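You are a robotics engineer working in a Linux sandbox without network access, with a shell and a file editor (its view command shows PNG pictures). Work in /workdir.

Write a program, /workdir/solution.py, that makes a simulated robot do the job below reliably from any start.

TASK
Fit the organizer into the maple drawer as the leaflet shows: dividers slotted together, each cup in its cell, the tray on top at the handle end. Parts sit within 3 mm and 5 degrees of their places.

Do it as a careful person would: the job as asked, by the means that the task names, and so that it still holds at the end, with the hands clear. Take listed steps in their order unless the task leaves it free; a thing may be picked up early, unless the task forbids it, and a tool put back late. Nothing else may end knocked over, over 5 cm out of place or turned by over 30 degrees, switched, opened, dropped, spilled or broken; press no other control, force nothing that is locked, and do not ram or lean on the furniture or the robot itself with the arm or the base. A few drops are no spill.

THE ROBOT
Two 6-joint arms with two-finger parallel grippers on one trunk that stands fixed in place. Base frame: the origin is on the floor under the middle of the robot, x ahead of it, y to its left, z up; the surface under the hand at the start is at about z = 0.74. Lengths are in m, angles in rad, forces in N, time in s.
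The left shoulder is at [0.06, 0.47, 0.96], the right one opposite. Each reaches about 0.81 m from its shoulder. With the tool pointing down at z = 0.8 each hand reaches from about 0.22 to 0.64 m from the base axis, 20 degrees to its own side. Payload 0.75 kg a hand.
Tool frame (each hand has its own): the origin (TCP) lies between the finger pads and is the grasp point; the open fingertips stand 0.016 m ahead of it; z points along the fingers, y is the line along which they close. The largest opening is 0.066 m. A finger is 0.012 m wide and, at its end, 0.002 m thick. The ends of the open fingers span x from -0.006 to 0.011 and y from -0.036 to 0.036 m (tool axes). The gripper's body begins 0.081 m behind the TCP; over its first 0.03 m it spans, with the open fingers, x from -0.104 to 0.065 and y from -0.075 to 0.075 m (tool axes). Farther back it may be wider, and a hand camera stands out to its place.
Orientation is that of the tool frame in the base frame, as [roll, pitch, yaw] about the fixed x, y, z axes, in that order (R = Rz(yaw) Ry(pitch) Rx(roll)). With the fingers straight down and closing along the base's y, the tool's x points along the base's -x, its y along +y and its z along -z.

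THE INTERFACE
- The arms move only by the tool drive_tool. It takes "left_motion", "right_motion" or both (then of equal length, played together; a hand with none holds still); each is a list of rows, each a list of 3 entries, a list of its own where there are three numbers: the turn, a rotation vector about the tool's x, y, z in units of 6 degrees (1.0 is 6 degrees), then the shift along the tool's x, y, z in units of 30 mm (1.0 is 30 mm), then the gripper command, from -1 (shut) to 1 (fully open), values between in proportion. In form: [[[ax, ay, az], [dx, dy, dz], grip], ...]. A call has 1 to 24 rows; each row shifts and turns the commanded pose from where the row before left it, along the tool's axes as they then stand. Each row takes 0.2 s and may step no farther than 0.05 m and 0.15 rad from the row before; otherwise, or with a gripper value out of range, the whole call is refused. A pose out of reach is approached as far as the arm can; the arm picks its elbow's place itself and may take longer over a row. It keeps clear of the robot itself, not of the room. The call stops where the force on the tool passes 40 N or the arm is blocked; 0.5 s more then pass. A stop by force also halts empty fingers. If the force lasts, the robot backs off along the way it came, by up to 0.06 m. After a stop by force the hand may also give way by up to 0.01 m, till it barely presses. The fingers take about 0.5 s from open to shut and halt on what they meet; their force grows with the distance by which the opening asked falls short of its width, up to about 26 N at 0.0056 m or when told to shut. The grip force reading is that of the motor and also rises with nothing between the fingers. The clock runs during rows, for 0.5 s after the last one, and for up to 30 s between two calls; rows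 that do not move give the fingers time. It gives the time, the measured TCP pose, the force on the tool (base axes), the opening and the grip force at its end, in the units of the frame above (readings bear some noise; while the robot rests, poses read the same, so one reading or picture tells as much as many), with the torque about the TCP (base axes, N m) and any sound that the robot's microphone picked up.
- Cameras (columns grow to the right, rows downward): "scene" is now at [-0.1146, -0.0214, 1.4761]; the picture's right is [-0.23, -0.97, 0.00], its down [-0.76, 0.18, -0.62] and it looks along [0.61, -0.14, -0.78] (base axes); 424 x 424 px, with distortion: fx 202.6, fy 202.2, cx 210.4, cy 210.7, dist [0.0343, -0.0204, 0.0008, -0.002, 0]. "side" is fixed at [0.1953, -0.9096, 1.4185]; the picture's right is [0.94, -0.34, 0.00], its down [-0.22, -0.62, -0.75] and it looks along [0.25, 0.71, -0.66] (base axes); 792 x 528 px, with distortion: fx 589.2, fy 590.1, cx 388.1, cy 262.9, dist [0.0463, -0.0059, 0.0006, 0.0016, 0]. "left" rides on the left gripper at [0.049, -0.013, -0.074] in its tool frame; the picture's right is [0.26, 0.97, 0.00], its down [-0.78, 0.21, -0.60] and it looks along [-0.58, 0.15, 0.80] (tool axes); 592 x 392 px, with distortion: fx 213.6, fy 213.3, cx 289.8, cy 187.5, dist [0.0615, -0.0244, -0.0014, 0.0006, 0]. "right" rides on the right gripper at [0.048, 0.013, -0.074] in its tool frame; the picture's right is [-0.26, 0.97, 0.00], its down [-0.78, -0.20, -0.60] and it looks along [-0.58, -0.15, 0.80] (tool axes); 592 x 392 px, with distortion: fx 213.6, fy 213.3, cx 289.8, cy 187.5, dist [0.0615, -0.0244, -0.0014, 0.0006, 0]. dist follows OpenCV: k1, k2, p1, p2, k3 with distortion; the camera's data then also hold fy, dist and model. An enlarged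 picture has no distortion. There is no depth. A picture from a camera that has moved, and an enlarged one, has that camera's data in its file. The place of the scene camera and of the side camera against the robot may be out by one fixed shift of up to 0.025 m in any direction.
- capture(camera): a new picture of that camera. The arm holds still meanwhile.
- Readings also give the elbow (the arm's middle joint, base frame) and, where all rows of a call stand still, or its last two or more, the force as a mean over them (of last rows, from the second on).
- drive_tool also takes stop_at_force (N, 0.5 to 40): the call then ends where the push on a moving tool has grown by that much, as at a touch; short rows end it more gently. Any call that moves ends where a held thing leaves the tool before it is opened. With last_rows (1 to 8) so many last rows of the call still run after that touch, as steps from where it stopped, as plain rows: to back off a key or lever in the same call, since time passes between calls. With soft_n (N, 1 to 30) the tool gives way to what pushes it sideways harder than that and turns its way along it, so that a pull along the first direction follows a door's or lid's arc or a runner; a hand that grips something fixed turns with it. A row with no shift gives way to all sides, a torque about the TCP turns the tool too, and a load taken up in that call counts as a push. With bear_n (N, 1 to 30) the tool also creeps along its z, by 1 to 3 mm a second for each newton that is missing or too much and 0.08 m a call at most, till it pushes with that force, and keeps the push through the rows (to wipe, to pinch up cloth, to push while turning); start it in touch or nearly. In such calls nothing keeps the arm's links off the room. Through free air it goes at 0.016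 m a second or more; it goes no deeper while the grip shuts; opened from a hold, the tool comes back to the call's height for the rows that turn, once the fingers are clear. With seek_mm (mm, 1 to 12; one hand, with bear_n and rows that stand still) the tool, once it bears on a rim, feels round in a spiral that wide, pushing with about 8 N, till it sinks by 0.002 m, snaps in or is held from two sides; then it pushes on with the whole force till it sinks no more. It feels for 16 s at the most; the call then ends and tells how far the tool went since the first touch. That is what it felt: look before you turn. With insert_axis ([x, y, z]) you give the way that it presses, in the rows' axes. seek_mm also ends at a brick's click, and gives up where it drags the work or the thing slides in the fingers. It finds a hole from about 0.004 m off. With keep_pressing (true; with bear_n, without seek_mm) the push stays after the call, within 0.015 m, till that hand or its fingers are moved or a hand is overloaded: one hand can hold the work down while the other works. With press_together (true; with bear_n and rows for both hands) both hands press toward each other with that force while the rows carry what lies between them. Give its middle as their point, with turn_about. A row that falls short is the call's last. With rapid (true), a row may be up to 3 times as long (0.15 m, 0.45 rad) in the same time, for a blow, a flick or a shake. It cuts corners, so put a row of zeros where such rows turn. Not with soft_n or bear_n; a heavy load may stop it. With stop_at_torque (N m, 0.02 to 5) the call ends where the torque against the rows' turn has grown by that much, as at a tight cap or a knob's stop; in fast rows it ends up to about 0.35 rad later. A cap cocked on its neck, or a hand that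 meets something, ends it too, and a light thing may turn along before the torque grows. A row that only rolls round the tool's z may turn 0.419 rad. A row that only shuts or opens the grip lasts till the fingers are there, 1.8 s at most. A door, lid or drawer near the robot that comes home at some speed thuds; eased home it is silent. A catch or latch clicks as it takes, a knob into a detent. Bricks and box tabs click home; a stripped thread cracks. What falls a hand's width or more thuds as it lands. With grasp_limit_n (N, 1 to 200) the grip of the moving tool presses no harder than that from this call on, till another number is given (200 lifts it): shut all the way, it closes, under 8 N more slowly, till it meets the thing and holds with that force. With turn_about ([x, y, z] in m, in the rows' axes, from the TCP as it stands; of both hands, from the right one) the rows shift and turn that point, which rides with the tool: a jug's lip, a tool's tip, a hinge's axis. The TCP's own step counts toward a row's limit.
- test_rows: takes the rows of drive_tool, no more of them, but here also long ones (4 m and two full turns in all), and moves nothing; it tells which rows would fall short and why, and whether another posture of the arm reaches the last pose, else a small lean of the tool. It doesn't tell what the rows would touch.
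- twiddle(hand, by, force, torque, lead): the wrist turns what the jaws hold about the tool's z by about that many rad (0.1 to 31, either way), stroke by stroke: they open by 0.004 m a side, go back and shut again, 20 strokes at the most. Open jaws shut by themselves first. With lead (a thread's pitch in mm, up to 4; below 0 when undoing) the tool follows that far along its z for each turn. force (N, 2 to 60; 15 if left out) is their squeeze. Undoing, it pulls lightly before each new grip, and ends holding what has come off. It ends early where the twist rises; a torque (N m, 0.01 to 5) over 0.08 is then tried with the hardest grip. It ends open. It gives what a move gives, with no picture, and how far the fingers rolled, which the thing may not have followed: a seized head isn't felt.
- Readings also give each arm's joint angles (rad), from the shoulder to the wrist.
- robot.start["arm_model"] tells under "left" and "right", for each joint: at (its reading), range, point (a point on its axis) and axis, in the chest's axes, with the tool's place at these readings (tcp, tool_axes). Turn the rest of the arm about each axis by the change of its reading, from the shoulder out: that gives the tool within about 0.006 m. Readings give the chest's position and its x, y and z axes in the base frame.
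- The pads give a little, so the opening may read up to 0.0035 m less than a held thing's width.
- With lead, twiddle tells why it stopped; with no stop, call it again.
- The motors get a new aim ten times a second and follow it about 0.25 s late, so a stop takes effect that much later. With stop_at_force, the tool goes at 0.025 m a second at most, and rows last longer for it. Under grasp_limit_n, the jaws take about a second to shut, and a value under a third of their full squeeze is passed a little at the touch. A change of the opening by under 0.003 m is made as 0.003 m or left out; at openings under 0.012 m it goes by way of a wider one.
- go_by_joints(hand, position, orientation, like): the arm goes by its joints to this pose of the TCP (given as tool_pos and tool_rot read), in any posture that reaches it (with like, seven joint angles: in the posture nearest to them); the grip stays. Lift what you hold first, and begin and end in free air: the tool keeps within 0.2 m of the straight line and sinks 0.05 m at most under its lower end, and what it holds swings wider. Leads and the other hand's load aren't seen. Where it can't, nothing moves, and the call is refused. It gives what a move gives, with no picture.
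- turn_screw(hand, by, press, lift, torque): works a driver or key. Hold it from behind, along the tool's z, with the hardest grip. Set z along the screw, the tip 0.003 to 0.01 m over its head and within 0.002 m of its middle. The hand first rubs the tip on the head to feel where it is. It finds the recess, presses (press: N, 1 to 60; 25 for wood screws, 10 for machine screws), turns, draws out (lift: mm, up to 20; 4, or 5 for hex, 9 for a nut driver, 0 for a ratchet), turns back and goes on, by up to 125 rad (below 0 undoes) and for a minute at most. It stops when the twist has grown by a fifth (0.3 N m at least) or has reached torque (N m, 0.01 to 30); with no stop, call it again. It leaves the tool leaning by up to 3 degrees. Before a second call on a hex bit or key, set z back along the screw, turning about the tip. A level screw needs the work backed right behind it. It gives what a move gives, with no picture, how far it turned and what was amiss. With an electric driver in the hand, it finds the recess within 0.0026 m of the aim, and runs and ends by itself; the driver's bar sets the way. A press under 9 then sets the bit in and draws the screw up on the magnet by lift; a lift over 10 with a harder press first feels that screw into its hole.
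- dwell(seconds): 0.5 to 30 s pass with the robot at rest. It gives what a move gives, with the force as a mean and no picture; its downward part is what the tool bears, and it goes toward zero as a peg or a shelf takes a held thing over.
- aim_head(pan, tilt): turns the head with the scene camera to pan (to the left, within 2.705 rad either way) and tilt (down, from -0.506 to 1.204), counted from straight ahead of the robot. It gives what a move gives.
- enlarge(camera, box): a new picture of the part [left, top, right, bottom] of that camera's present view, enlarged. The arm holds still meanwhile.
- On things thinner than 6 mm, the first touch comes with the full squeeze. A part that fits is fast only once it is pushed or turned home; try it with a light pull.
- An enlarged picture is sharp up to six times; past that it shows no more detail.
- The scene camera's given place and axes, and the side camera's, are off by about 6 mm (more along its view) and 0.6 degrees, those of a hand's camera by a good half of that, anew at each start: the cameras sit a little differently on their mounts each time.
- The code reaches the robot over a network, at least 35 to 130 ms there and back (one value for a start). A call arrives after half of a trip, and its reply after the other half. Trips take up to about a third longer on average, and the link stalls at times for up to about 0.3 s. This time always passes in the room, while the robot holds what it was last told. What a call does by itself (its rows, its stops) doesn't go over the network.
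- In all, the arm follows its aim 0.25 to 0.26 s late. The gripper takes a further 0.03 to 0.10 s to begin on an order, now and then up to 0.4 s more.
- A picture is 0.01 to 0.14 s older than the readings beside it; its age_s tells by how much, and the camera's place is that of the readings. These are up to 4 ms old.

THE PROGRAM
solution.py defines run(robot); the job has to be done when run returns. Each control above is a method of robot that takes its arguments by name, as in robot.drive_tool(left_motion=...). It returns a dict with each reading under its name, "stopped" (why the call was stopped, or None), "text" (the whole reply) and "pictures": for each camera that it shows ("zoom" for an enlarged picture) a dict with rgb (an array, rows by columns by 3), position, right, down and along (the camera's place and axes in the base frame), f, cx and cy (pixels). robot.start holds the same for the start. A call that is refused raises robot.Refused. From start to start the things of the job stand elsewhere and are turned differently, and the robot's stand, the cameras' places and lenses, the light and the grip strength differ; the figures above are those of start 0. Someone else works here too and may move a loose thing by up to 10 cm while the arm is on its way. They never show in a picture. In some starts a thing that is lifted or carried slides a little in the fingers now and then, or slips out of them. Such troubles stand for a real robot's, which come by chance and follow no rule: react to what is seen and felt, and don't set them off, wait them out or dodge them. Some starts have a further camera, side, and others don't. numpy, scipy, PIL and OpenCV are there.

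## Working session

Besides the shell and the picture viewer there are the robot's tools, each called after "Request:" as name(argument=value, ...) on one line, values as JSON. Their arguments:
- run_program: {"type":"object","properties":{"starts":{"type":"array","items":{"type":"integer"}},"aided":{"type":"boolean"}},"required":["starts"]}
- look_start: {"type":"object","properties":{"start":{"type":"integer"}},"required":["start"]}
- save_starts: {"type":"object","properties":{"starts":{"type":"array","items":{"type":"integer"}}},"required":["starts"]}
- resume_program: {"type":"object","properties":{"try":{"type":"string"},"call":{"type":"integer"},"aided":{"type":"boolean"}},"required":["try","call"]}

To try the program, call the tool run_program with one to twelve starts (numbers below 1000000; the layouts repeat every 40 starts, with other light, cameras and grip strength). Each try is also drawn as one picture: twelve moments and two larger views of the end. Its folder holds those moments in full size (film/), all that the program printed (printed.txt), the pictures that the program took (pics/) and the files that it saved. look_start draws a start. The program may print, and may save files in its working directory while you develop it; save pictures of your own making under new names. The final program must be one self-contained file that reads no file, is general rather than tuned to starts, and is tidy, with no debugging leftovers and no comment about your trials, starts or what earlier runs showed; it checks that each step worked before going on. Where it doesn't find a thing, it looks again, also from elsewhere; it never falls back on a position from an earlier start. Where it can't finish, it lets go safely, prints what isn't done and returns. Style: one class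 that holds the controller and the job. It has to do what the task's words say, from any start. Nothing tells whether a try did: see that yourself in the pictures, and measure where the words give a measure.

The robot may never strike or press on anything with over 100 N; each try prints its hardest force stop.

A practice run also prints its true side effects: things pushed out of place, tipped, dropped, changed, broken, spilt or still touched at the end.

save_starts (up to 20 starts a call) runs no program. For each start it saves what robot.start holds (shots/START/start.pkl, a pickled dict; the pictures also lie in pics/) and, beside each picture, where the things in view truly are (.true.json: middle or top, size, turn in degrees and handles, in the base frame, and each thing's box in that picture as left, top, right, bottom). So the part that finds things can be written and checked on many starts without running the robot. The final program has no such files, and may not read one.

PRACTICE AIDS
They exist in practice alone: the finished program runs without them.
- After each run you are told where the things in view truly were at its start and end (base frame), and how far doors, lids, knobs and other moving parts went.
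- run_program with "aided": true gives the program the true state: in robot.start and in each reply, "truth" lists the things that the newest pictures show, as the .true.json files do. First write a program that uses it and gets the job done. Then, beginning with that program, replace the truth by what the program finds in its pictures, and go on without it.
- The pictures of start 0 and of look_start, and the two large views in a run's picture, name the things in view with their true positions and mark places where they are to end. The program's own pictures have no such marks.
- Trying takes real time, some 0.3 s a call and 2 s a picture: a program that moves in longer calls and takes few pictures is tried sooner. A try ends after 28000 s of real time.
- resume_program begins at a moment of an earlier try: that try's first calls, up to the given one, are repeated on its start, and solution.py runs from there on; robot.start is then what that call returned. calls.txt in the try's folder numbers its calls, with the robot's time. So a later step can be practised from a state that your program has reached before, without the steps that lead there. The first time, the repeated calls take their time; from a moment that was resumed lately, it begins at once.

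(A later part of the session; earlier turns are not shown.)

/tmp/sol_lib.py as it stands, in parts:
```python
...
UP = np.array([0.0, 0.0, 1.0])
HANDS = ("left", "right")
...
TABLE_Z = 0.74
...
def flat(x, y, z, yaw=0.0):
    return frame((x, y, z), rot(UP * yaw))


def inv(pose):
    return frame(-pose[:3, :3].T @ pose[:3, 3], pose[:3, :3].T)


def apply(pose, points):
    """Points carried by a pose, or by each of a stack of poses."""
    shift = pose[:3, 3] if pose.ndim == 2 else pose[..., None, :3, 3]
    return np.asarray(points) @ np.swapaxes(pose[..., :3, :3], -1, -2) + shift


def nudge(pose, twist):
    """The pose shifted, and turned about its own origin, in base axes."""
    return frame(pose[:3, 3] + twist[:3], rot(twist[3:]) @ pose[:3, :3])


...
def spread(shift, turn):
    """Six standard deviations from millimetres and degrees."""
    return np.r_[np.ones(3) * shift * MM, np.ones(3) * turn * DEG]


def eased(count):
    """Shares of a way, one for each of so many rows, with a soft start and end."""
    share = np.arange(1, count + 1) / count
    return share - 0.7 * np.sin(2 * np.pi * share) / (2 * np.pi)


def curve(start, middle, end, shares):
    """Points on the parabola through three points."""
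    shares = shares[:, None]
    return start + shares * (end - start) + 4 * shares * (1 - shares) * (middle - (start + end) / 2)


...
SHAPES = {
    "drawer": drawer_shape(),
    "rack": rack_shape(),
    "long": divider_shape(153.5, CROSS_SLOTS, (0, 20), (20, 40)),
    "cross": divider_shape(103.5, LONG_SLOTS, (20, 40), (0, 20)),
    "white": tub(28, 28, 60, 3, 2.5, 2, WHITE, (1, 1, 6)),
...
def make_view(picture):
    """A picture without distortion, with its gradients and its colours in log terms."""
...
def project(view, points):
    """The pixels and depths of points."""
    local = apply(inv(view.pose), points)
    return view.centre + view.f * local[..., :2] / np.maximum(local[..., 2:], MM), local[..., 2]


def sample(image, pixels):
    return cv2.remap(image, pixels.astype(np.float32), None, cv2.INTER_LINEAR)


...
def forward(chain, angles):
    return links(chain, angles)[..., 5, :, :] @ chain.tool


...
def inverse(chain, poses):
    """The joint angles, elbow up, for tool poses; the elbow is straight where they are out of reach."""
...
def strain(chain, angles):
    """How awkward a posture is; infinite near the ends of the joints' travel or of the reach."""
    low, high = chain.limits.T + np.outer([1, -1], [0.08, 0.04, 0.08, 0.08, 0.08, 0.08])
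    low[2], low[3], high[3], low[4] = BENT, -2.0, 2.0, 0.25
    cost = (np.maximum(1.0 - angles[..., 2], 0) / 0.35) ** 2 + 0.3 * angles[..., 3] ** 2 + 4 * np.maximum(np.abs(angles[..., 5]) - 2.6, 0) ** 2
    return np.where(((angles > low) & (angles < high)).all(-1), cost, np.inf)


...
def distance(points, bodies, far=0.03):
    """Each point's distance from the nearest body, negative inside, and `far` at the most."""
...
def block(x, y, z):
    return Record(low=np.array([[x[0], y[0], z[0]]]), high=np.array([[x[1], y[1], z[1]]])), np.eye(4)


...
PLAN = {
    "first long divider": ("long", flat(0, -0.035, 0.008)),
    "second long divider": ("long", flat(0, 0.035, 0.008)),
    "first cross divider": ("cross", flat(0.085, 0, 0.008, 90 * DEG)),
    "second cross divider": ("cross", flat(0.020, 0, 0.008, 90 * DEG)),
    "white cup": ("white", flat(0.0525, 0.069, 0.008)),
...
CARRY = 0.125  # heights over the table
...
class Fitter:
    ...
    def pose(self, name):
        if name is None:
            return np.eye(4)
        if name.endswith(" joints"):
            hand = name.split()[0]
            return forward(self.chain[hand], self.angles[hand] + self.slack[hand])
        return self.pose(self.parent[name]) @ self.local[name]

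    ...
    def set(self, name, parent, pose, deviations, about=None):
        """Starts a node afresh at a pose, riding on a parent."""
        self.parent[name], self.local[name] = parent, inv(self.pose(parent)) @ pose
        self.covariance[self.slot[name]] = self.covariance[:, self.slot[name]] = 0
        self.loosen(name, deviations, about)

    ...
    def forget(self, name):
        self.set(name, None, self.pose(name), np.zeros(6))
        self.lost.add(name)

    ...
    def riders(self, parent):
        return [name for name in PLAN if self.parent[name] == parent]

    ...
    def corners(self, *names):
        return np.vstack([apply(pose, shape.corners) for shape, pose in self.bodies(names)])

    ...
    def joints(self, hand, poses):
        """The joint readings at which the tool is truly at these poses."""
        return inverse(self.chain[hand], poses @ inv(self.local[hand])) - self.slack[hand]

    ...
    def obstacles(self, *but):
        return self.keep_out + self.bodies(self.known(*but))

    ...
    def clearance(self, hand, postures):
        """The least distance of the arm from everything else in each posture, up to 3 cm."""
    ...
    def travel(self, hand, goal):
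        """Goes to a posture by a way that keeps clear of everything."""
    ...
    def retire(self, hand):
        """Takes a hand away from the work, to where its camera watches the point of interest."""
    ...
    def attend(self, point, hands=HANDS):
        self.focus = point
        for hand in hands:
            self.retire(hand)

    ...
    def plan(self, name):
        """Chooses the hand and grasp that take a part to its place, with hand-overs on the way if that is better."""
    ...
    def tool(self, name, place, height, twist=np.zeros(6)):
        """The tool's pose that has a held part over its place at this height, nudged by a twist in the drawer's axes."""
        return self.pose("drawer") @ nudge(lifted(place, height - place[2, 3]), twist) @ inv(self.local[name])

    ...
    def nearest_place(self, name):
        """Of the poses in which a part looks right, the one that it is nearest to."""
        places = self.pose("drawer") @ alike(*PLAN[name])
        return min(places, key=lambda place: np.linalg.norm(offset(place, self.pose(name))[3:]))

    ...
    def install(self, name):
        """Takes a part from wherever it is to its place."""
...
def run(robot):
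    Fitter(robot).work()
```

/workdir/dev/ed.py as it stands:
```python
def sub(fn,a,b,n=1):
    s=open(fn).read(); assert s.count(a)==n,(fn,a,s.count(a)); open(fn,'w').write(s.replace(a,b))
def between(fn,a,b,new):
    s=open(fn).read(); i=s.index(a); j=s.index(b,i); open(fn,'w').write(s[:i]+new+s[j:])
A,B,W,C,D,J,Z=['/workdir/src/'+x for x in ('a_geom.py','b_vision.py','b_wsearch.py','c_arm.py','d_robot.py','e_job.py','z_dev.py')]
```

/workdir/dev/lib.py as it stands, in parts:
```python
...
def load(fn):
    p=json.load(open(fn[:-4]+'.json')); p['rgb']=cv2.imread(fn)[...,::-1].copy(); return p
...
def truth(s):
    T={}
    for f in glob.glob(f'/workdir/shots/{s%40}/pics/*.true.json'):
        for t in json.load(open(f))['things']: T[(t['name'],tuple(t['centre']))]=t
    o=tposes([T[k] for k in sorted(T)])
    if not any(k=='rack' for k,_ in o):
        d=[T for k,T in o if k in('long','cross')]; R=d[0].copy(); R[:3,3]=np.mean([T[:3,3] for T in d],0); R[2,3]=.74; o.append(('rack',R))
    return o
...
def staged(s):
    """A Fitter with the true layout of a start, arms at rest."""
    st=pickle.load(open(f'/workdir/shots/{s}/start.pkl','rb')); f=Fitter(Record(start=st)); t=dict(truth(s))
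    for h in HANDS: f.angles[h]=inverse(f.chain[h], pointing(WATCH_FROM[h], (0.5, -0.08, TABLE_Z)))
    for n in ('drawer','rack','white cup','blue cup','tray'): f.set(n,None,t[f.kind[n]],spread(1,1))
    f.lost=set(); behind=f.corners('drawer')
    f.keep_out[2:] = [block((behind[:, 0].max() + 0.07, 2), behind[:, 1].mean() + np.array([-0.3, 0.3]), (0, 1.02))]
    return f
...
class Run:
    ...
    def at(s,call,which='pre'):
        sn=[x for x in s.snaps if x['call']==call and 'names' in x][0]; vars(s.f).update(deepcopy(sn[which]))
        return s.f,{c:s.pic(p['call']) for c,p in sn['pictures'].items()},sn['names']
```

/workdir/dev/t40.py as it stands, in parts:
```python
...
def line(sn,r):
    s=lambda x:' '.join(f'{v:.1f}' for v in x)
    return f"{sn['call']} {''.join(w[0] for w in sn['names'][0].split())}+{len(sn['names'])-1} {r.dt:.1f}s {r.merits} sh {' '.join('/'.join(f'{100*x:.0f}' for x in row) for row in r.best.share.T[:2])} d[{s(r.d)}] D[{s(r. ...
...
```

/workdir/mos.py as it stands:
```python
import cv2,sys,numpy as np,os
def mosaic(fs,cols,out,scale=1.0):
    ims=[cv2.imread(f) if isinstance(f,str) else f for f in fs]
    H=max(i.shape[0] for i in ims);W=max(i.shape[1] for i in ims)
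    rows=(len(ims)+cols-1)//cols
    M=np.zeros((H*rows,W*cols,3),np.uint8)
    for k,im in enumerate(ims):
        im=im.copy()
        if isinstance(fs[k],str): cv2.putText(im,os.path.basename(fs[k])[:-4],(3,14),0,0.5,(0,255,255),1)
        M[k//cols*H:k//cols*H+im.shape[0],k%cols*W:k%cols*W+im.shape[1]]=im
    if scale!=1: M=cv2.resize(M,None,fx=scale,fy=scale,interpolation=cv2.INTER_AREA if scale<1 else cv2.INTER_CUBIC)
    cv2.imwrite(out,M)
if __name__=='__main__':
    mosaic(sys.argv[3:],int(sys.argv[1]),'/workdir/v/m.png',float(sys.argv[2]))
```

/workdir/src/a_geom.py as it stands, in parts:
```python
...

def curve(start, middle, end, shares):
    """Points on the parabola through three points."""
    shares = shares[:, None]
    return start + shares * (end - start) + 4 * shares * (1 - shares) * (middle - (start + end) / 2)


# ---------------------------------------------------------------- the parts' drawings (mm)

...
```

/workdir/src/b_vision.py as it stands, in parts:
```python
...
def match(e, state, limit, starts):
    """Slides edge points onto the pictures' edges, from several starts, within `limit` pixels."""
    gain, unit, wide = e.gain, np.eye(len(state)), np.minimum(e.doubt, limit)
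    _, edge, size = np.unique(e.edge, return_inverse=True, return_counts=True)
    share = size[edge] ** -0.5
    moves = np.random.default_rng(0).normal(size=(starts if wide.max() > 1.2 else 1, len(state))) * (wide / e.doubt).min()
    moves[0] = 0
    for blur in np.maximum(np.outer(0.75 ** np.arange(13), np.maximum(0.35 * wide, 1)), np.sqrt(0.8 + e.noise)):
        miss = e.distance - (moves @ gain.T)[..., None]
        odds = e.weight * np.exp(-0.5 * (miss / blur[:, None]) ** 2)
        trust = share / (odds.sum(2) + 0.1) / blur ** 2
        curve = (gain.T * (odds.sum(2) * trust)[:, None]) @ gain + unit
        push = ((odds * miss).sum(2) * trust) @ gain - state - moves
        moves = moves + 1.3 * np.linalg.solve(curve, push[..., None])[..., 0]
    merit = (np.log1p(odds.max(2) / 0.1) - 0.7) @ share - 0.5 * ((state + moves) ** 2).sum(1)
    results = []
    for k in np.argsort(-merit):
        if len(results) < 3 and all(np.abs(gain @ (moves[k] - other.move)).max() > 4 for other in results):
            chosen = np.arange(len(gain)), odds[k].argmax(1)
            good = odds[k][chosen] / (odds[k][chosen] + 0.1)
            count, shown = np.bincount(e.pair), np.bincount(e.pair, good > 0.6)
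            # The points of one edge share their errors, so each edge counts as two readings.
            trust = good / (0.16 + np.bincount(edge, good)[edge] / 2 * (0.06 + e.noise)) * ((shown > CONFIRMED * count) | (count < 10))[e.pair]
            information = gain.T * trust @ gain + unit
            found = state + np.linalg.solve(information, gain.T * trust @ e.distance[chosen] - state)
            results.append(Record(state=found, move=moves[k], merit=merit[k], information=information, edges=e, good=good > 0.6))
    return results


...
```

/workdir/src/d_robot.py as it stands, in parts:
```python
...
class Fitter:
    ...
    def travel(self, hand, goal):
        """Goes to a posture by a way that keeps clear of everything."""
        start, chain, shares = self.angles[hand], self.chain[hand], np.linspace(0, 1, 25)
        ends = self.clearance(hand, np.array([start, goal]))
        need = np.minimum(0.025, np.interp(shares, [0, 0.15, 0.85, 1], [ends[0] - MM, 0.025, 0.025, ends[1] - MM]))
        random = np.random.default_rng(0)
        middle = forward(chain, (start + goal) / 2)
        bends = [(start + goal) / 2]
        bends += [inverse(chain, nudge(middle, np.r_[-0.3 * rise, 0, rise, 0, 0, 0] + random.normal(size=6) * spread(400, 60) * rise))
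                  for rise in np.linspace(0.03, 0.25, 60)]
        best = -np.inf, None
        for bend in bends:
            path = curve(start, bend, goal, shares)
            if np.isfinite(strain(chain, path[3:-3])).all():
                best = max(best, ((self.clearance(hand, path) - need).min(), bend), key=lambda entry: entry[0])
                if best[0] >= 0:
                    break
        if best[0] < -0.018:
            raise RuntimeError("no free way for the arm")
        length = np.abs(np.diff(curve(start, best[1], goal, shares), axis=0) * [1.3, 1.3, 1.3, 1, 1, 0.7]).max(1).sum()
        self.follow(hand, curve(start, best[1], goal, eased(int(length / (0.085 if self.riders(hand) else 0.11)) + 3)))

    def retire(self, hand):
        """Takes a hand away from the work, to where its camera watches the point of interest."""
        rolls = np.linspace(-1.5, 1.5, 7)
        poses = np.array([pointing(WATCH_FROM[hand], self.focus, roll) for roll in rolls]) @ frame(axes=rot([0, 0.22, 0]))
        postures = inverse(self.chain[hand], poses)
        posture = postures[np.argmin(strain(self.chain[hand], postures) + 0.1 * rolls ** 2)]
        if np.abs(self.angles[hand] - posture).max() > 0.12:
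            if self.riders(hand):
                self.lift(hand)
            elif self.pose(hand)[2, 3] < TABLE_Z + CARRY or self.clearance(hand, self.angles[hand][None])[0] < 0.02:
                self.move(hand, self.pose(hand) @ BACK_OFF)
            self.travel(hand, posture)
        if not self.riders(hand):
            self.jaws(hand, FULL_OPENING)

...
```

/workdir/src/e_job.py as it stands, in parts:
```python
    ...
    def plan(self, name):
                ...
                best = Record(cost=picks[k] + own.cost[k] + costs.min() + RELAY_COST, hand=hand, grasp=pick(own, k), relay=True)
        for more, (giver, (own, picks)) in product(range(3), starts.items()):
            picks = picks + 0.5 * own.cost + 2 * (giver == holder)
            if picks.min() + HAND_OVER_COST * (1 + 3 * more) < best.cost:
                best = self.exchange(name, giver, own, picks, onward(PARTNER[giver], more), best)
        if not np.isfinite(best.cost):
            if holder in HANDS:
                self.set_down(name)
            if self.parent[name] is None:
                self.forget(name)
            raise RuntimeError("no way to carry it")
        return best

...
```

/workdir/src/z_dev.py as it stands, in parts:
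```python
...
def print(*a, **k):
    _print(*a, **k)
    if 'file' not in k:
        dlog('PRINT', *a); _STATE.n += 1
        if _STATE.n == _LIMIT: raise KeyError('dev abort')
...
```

View /workdir/v/m.png

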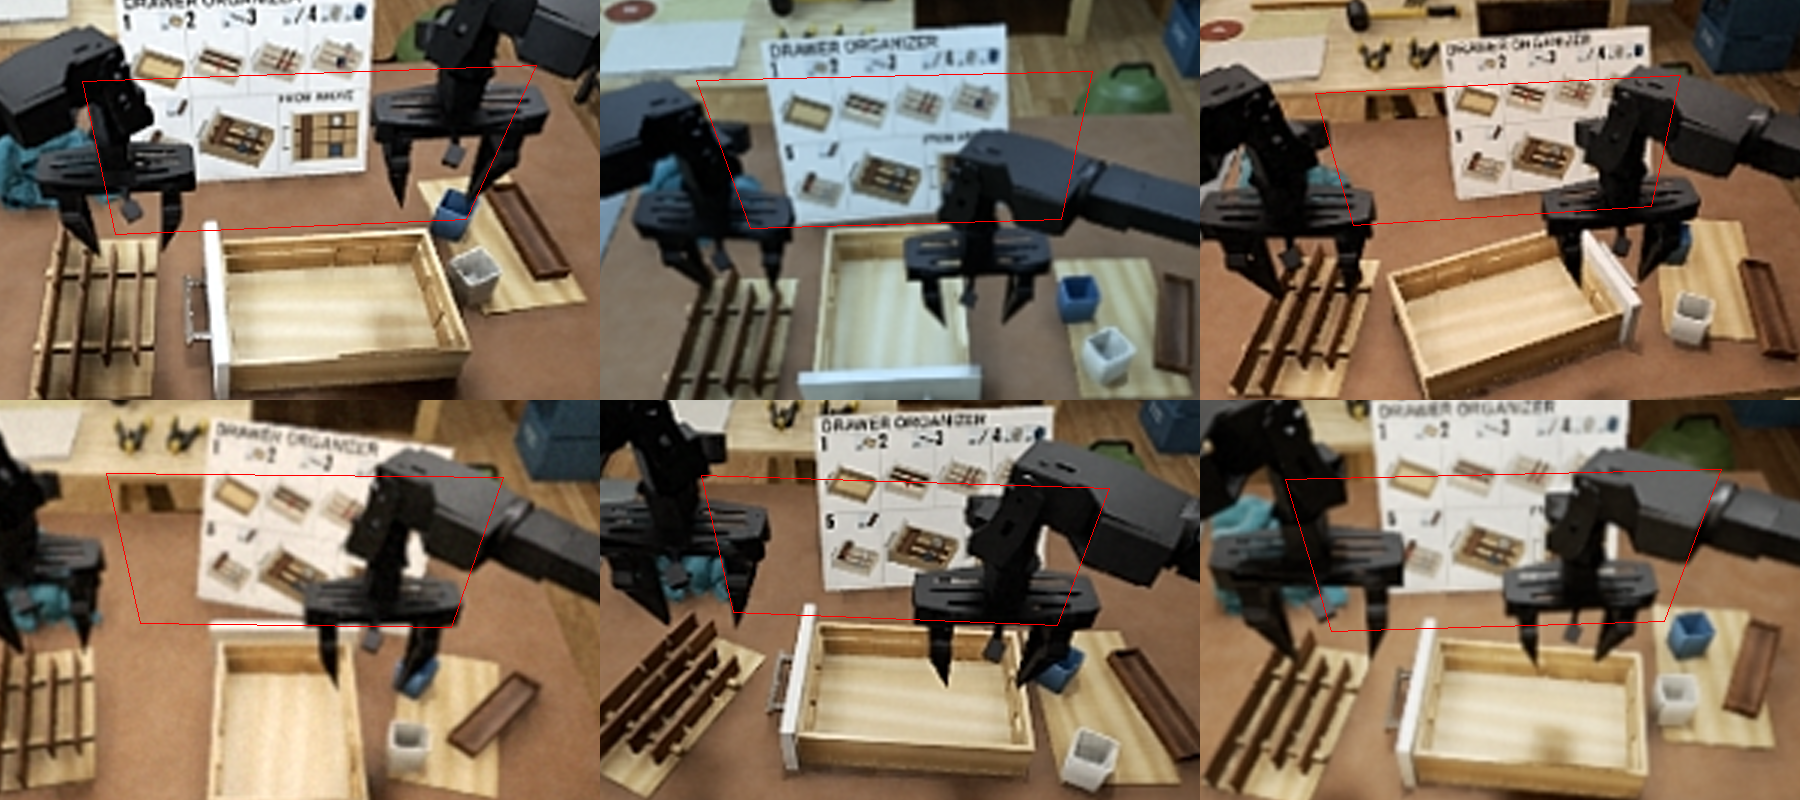

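```bash
cd /workdir/dev; cat > /tmp/t2.py <<'EOF'
import sys; sys.path.insert(0,'/workdir/dev')
from lib import *
for f in glob.glob('/workdir/shots/*/pics/*.true.json')[:200]:
    for t in json.load(open(f))['things']:
        if t['name'] in('drawer leaflet','bearing ring') and 'scene' in f: print(f,t)
ims=[]
for s in range(40):
    t=dict(truth(s)); D=t['drawer']; C=apply(D,SHAPES['drawer'].corners); c=C.mean(0)
    p=load(f'/workdir/shots/{s}/pics/000_scene.png'); v=make_view(p)
    X,Y=np.meshgrid(c[0]+.5-np.arange(100)*.004,c[1]+.4-np.arange(200)*.004,indexing='ij')
    im=sample(v.rgb[...,::-1].copy(),project(v,np.dstack([X,Y,X*0+.74]))[0])
    u=lambda x,y:(int((c[1]+.4-y)/.004),int((c[0]+.5-x)/.004))
    cv2.rectangle(im,u(C[:,0].max()+.07,c[1]+.3),u(2,c[1]-.3),(0,0,255)); cv2.line(im,u(c[0]+.28,2),u(c[0]+.28,-2),(0,200,0)); cv2.putText(im,f'{s} {c[0]:.2f}',(2,10),0,.35,(255,0,255))
    ims.append(im)
cv2.imwrite('/workdir/v/m.png',cv2.resize(np.vstack([np.hstack(ims[k:k+5]) for k in range(0,40,5)]),None,fx=1.6,fy=1.6,interpolation=cv2.INTER_CUBIC))
EOF
python /tmp/t2.py
```

```text
/workdir/shots/19/pics/000_scene.true.json {'name': 'bearing ring', 'centre': [0.74, 0.7, 0.76], 'size': [0.041, 0.041, 0.008], 'yaw': -90.0, 'tilt': 0, 'foot_top_z': [0.756, 0.764], 'box': [39, 207, 50, 213]}
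/workdir/shots/29/pics/000_scene.true.json {'name': 'drawer leaflet', 'centre': [0.84, -0.264, 0.873], 'size': [0.42, 0.193, 0.265], 'yaw': -70.0, 'tilt': 0, 'foot_top_z': [0.74, 1.005], 'box': [189, 80, 273, 166]}
```

View /workdir/v/m.png

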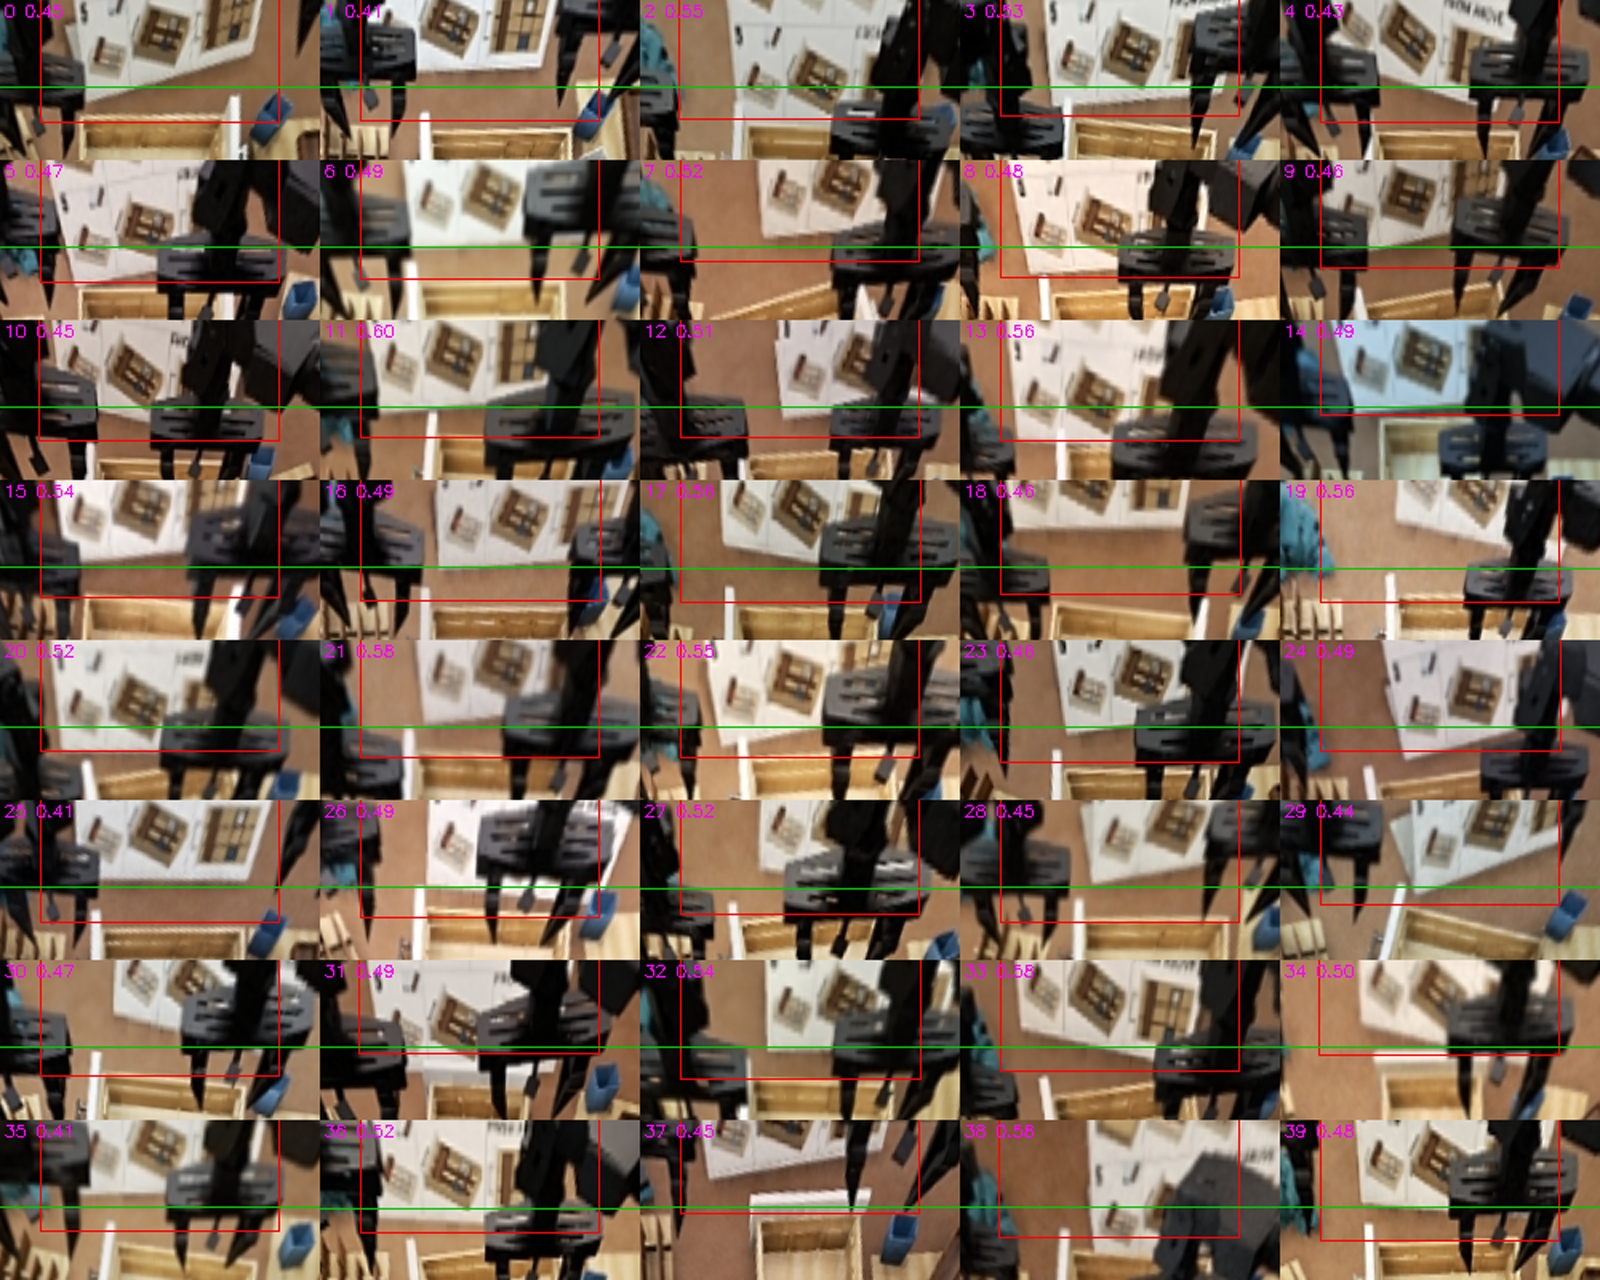

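```bash
cd /workdir; cat > /tmp/e.py <<'EOF'
import sys; sys.path.insert(0,'/workdir/dev')
from ed import *
between(D,"        bends += [inverse(chain, nudge(middle","        best = -np.inf, None",'''        bends += [inverse(chain, nudge(middle, size * (np.r_[way, 0, 0, 0] + random.normal(size=6) * spread(400, 60))))
                  for size in np.linspace(0.03, 0.25, 50) for way in ((-0.3, 0, 1), (-1, 0, 0.3))]
''')
sub(J,'''            if self.parent[name] is None:
                self.forget(name)
            raise RuntimeError("no way to carry it")''','''            elif distance(self.corners(name), self.keep_out[2:], 0.05).min() < 0.05:
                # The part stands by the room that is kept for the leaflet, which must then be farther back.
                self.keep_out[2][0].low[0, 0] += 0.04
            if self.parent[name] is None:
                self.forget(name)
            raise RuntimeError("no way to carry it")''')
EOF
python /tmp/e.py; cd dev; cat > /tmp/t2.py <<'EOF'
import sys; sys.path.insert(0,'/workdir/dev')
from lib import *
R=Run('020_start121'); f,pics,names=R.at(565,'post'); n='tray'; h='right'
p=f.plan(n); f.set(n,h,f.pose(n),spread(1,1)); f.grip[h]=p.grasp
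for hh in HANDS: f.angles[hh]=[m for m in R.L['moves'] if m[0]==hh][-1][3]
f.width[h]=.055
def fo(h,q,free=True):
    print(len(q),'clear',np.round(f.clearance(h,q)*1e3),np.round(forward(f.chain[h],q[::3])[:,:3,3].T,2)); f.angles[h]=q[-1]
f.follow=fo; t=time.time()
p=f.plan(n); f.travel(h,f.joints(h,f.tool(n,p.place,CARRY))); print(time.time()-t)
EOF
python /tmp/t2.py; cat > /workdir/dev/t45.py <<'EOF'
# whole-job dry run of plans and travels on the true layouts
from lib import *
def dry(s,rng=None):
    f=staged(s); out=[]; worst=[30,'']; cur=['']
    def follow(h,q,free=True):
        if sys._getframe(1).f_code.co_name=='travel':
            c=f.clearance(h,q)*1e3; m=c[len(c)//5:len(c)-len(c)//5].min()
            if m<worst[0]: worst[:]=m,cur[0]+' '+sys._getframe(2).f_code.co_name
        f.angles[h]=q[-1]
    def jaws(h,o): f.opening[h]=o; f.width[h]=o or cur[1].width
    f.follow=follow; f.jaws=jaws; f.confirm=lambda n:np.zeros(6); f.watch=lambda *a:None
    g0=f.grasp
    def grasp(n,h,g): cur[1:]=[g]; g0(n,h,g)
    f.grasp=grasp
    def survey(*a): f.lost.clear()
    f.survey=survey
    def inspect(n): f.attend(f.corners(n).mean(0)); f.set(n,'drawer',f.nearest_place(n),spread(1,1))
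    f.inspect=inspect
    for n in PLAN:
        cur[0]=n
        if rng and 'divider' not in n:
            P=f.pose(n)
            for _ in range(40):
                a=rng.uniform(0,7); r=rng.uniform(.04,.1); Q=flat(P[0,3]+r*np.cos(a),P[1,3]+r*np.sin(a),TABLE_Z+.003,np.arctan2(P[1,0],P[0,0])+rng.uniform(-.3,.3))
                if distance(apply(Q,SHAPES[f.kind[n]].points[::8])+.01*UP,f.obstacles(n)[3:]).min()>.012 and Q[0,3]>.3: f.set(n,None,Q,spread(1,1)); break
        for f.attempt in range(4):
            try: f.install(n); break
            except RuntimeError as e: out.append(f'{n}: {e} {np.round(f.pose(n)[:2,3],2)}')
        else: f.lost.clear(); f.set(n,'drawer',f.pose('drawer')@PLAN[n][1],spread(1,1))
    print(s,'min clear',round(worst[0]),worst[1],out,flush=True)
for s in map(int,sys.argv[2:]): dry(s,np.random.default_rng(s+100*int(sys.argv[1])) if int(sys.argv[1]) else None)
EOF
cd /workdir/dev; time python t45.py 0 1
```

```text
1 min clear 19 blue cup put ['tray: no free way for the arm [ 0.56 -0.55]', 'tray: no free way for the arm [ 0.56 -0.55]', 'tray: no free way for the arm [ 0.56 -0.55]', 'tray: no free way for the arm [ 0.56 -0.55]']Traceback (most recent call last):
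  File "/tmp/t2.py", line 10, in <module>
    p=f.plan(n); f.travel(h,f.joints(h,f.tool(n,p.place,CARRY))); print(time.time()-t)
                 ~~~~~~~~^^^^^^^^^^^^^^^^^^^^^^^^^^^^^^^^^^^^^^^
  File "/tmp/sol_lib.py", line 1063, in travel
    raise RuntimeError("no free way for the arm")
RuntimeError: no free way for the arm

real	1m38.462s
user	1m37.087s
sys	0m1.528s
```

```bash
cd /workdir/dev; cat > /tmp/t2.py <<'EOF'
import sys; sys.path.insert(0,'/workdir/dev')
from lib import *
R=Run('020_start121'); f,pics,names=R.at(565,'post'); n='tray'; h='right'
p=f.plan(n); f.set(n,h,f.pose(n),spread(1,1)); f.grip[h]=p.grasp
for hh in HANDS: f.angles[hh]=[m for m in R.L['moves'] if m[0]==hh][-1][3]
f.width[h]=.055
p=f.plan(n); goal=f.joints(h,f.tool(n,p.place,CARRY)); start=f.angles[h]; ch=f.chain[h]; middle=forward(ch,(start+goal)/2)
for dx in (0,-.05,-.1,-.15,-.2,-.25):
    b=inverse(ch,nudge(middle,np.r_[dx,0,0,0,0,0])); path=curve(start,b,goal,np.linspace(0,1,25))
    print(b,strain(ch,path).max().round(1), np.round(f.clearance(h,path)*1e3).astype(int))
EOF
python /tmp/t2.py
```

```text
[ 0.333  0.597  1.259  0.034  1.255 -1.346] 0.0 [ 30  25   6 -25 -44 -53 -57 -47 -44 -41 -37 -29 -22 -16  -8   2  11  13  17  23  30  30  30  30  30]
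[ 0.369  0.441  1.525  0.034  1.144 -1.314] 0.0 [ 30  29  -1 -31 -37 -36 -24 -11  -1   4  11  20  28  30  30  30  30  30  30  30  30  30  30  30  30]
[ 0.413  0.303  1.747  0.034  1.059 -1.272] 0.0 [ 30  30  -8 -28 -26 -12   6  27  30  30  30  30  30  30  30  30  30  30  30  30  30  30  30  30  30]
[ 0.467  0.173  1.94   0.034  0.994 -1.219] 0.0 [ 30  25 -16 -19  -8  15  30  30  30  30  30  30  30  30  30  30  30  30  30  30  30  30  30  30  30]
[ 0.537  0.048  2.111  0.032  0.946 -1.15 ] 0.0 [ 30  20 -21 -11  13  30  30  30  30  30  30  30  30  30  30  30  30  30  30  30  30  30  30  30  30]
[ 0.628 -0.075  2.262  0.028  0.916 -1.057] 0.0 [ 30  12 -15   3  30  30  30  30  30  30  30  30  30  30  30  30  30  30  30  30  30  30  30  30  30]
```

```bash
cd /workdir; cat > /tmp/e.py <<'EOF'
import sys; sys.path.insert(0,'/workdir/dev')
from ed import *
between(A,"def curve(","# ---------------------------------------------------------------- the parts",'''def curve(controls, shares):
    """Points on the cubic Bezier curve with these four control points."""
    power = np.arange(4)
    return ([1, 3, 3, 1] * shares[:, None] ** power * (1 - shares[:, None]) ** power[::-1]) @ controls


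''')
between(D,"        random = np.random.default_rng(0)\n        middle","    def retire(",'''        random = np.random.default_rng(0)
        routes = [np.linspace(start, goal, 4)]
        # Detours go upward or toward the robot, either all along the way or before and after it.
        for size, way, lead in product(np.linspace(0.04, 0.33, 30), ((-0.3, 0, 1), (-1, 0, 0.3)), (1 / 3, 0)):
            twist = size * (np.r_[way, 0, 0, 0] + random.normal(size=6) * spread(300, 50))
            pulls = [inverse(chain, nudge(forward(chain, start + share * (goal - start)), twist)) for share in (lead, 1 - lead)]
            routes.append(np.array([start, *pulls, goal]))
        best = -np.inf, None
        for route in routes:
            path = curve(route, shares)
            if np.isfinite(strain(chain, path[3:-3])).all():
                best = max(best, ((self.clearance(hand, path) - need).min(), route), key=lambda entry: entry[0])
                if best[0] >= 0:
                    break
        if best[0] < -0.018:
            raise RuntimeError("no free way for the arm")
        length = np.abs(np.diff(curve(best[1], shares), axis=0) * [1.3, 1.3, 1.3, 1, 1, 0.7]).max(1).sum()
        self.follow(hand, curve(best[1], eased(int(length / (0.085 if self.riders(hand) else 0.11)) + 3)))

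''')
sub(B,"        curve = (gain.T","        stiffness = (gain.T"); sub(B,"np.linalg.solve(curve, push","np.linalg.solve(stiffness, push")
EOF
python /tmp/e.py; cd dev; cat > /tmp/t2.py <<'EOF'
import sys; sys.path.insert(0,'/workdir/dev')
from lib import *
R=Run('020_start121'); f,pics,names=R.at(565,'post'); n='tray'; h='right'
p=f.plan(n); f.set(n,h,f.pose(n),spread(1,1)); f.grip[h]=p.grasp
for hh in HANDS: f.angles[hh]=[m for m in R.L['moves'] if m[0]==hh][-1][3]
f.width[h]=.055
def fo(h,q,free=True):
    print(len(q),'clear',np.round(f.clearance(h,q)*1e3),np.round(forward(f.chain[h],q[::3])[:,:3,3].T,2)); f.angles[h]=q[-1]
f.follow=fo; t=time.time()
p=f.plan(n); f.travel(h,f.joints(h,f.tool(n,p.place,CARRY))); print(time.time()-t)
EOF
python /tmp/t2.py; cat > /tmp/t3.py <<'EOF'
import sys,cProfile,pstats; sys.argv=['x','0','1']; sys.path.insert(0,'/workdir/dev')
cProfile.run(open('/workdir/dev/t45.py').read(),'/tmp/prof'); pstats.Stats('/tmp/prof').sort_stats('cumtime').print_stats(14)
EOF
python /tmp/t3.py | cut -c1-150
```

```text
27 clear [30. 30. 30. 30. 30. 30. 30. 30. 30. 30. 30. 30. 30. 30. 30. 30. 30. 30. 30. 30. 30. 30. 30. 30. 30. 30. 30.] [[ 0.56  0.53  0.48  0.43  0.39  0.34  0.32  0.34  0.38]
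 [-0.55 -0.55 -0.52 -0.44 -0.32 -0.19 -0.11 -0.08 -0.08]
 [ 0.9   0.92  0.95  0.98  1.    0.99  0.96  0.92  0.9 ]]
2.0309958457946777
1 min clear 26 second long divider put []
Sat Dec 26 19:20:07 2026    /tmp/prof

         4735126 function calls (4710893 primitive calls) in 98.306 seconds

   Ordered by: cumulative time
   List reduced from 2328 to 14 due to restriction <14>

   ncalls  tottime  percall  cumtime  percall filename:lineno(function)
    385/1    0.011    0.000   98.307   98.307 {built-in method builtins.exec}
        1    0.000    0.000   98.306   98.306 <string>:1(<module>)
        1    0.000    0.000   97.031   97.031 <string>:3(dry)
        7    0.001    0.000   94.752   13.536 /tmp/sol_lib.py:1557(install)
        7    0.001    0.000   73.536   10.505 /tmp/sol_lib.py:1545(take)
     1047   22.260    0.021   61.934    0.059 /tmp/sol_lib.py:586(distance)
       18    0.006    0.000   59.557    3.309 /tmp/sol_lib.py:1243(plan)
      151    0.218    0.001   59.192    0.392 /tmp/sol_lib.py:1188(rate)
       43    0.009    0.000   54.955    1.278 /tmp/sol_lib.py:1200(puts)
       18    0.000    0.000   32.154    1.786 /tmp/sol_lib.py:1255(<lambda>)
   120313   26.676    0.000   26.676    0.000 {method 'reduce' of 'numpy.ufunc' objects}
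        8    0.015    0.002   23.086    2.886 /tmp/sol_lib.py:1227(exchange)
     1365    0.001    0.000   22.708    0.017 {built-in method builtins.all}
       21    0.000    0.000   22.706    1.081 /tmp/sol_lib.py:1548(<genexpr>)
```

```bash
cd /workdir; cat > /tmp/e.py <<'EOF'
import sys; sys.path.insert(0,'/workdir/dev')
from ed import *
between(C,"    result = np.full(points.shape[:-1], far)","def block(",'''    columns = points.reshape(-1, 3).T.astype(np.float32, order="C")
    result = np.full(columns.shape[1], far)
    for shape, pose in bodies:
        back, lows, highs = inv(pose).astype(np.float32), shape.low[..., None].astype(np.float32), shape.high[..., None].astype(np.float32)
        local = back[:3, :3] @ columns + back[:3, 3:]
        near = ((local > lows.min(0) - far) & (local < highs.max(0) + far)).all(0)
        local, best = local.compress(near, 1), result[near]
        for low, high in zip(lows, highs):
            out = np.maximum(low - local, local - high)
            best = np.minimum(best, np.sqrt((np.maximum(out, 0) ** 2).sum(0)) + np.minimum(out.max(0), 0))
        result[near] = best
    return result.reshape(points.shape[:-1])


''')
EOF
python /tmp/e.py; cd dev; export OMP_NUM_THREADS=1 OPENBLAS_NUM_THREADS=1; python /tmp/t3.py | cut -c1-150 | head -16; (python t45.py 0 $(seq 0 2 38) > /tmp/a.txt 2>&1; python t45.py 1 $(seq 0 2 38) > /tmp/a1.txt 2>&1) & (python t45.py 0 $(seq 1 2 39) > /tmp/b.txt 2>&1;  python t45.py 1 $(seq 1 2 39) > /tmp/b1.txt 2>&1); wait; sort -n /tmp/a.txt /tmp/b.txt | grep -v 'clear [23][0-9].*\[\]'; echo moved; sort -n /tmp/a1.txt /tmp/b1.txt | grep -v 'clear [23][0-9].*\[\]'
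```

```text
1 min clear 26 second long divider put []
Sat Dec 26 19:21:03 2026    /tmp/prof

         4526736 function calls (4502504 primitive calls) in 38.679 seconds

   Ordered by: cumulative time
   List reduced from 2329 to 14 due to restriction <14>

   ncalls  tottime  percall  cumtime  percall filename:lineno(function)
    385/1    0.006    0.000   38.680   38.680 {built-in method builtins.exec}
        1    0.000    0.000   38.678   38.678 <string>:1(<module>)
        1    0.000    0.000   37.857   37.857 <string>:3(dry)
        7    0.001    0.000   37.363    5.338 /tmp/sol_lib.py:1559(install)
        7    0.001    0.000   28.280    4.040 /tmp/sol_lib.py:1547(take)
       18    0.005    0.000   25.836    1.435 /tmp/sol_lib.py:1245(plan)
        8    0.014    0.002   18.478    2.310 /tmp/sol_lib.py:1229(exchange)
Still running in the background as job /tmp/bash_jobs.1000/e5c6e333d5ac (pid 8096).
```

```bash
cd /workdir; grep -H 'left the tool' runs/*/dev.txt | cut -c1-120; grep -H 'PRINT' runs/01[5-9]*/dev.txt runs/02*/dev.txt | grep "isn't where\|moved" | cut -c1-120;  cat /tmp/a.txt /tmp/b.txt /tmp/a1.txt /tmp/b1.txt | wc -l
```

```text
runs/016_start34/dev.txt:[151] REPLY drive_tool stopped in row 10 (left hand): the held thing left the tool; the command
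runs/020_start121/dev.txt:[86] REPLY drive_tool stopped in row 7 (left hand): the held thing left the tool; the commande
runs/020_start123/dev.txt:[159] REPLY drive_tool stopped in row 8 (left hand): the held thing left the tool; the command
runs/015_start31/dev.txt:[313] PRINT white cup: it has moved
runs/015_start31/dev.txt:[555] PRINT blue cup: the drawer isn't where it was
runs/015_start31/dev.txt:[578] PRINT blue cup: the blue cup isn't where it was
runs/015_start31/dev.txt:[794] PRINT first long divider: the first long divider isn't where it was
runs/017_start54/dev.txt:[573] PRINT blue cup: it has moved
runs/019_start101/dev.txt:[509] PRINT blue cup: the blue cup isn't where it was
runs/019_start85/dev.txt:[602] PRINT tray: the tray isn't where it was
runs/020_start135/dev.txt:[567] PRINT tray: the tray isn't where it was
68
```

```bash
cd /workdir; wc -l /tmp/a.txt /tmp/b.txt /tmp/a1.txt /tmp/b1.txt; sort -n /tmp/a.txt /tmp/b.txt | grep -v 'clear [23][0-9].*\[\]' | cut -c1-250; echo ----; sort -n /tmp/a1.txt /tmp/b1.txt | grep -v 'clear [23][0-9].*\[\]' | cut -c1-250
```

```text
  20 /tmp/a.txt
  20 /tmp/b.txt
  20 /tmp/a1.txt
  20 /tmp/b1.txt
  80 total
4 min clear 19 first long divider put []
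10 min clear 18 tray grasp []
23 min clear 16 tray grasp []
----
1 min clear 26 second long divider put ['blue cup: no way to carry it [ 0.64 -0.43]', 'blue cup: no way to carry it [ 0.64 -0.43]']
4 min clear 19 first long divider put []
5 min clear 26 tray put ['blue cup: no way to carry it [ 0.66 -0.36]', 'blue cup: no way to carry it [ 0.66 -0.36]', 'blue cup: no way to carry it [ 0.66 -0.36]', 'blue cup: no way to carry it [ 0.66 -0.36]']
6 min clear 18 blue cup put []
14 min clear 30  ['white cup: no way to carry it [ 0.34 -0.28]']
21 min clear 28 second long divider put ['blue cup: no way to carry it [ 0.83 -0.33]', 'blue cup: no way to carry it [ 0.83 -0.33]', 'blue cup: no way to carry it [ 0.83 -0.33]', 'blue cup: no way to carry it [ 0.83 -0.33]']
23 min clear 19 first cross divider grasp []
29 min clear 27 second long divider put ['blue cup: no way to carry it [ 0.67 -0.45]']
39 min clear 19 blue cup set_down []
```

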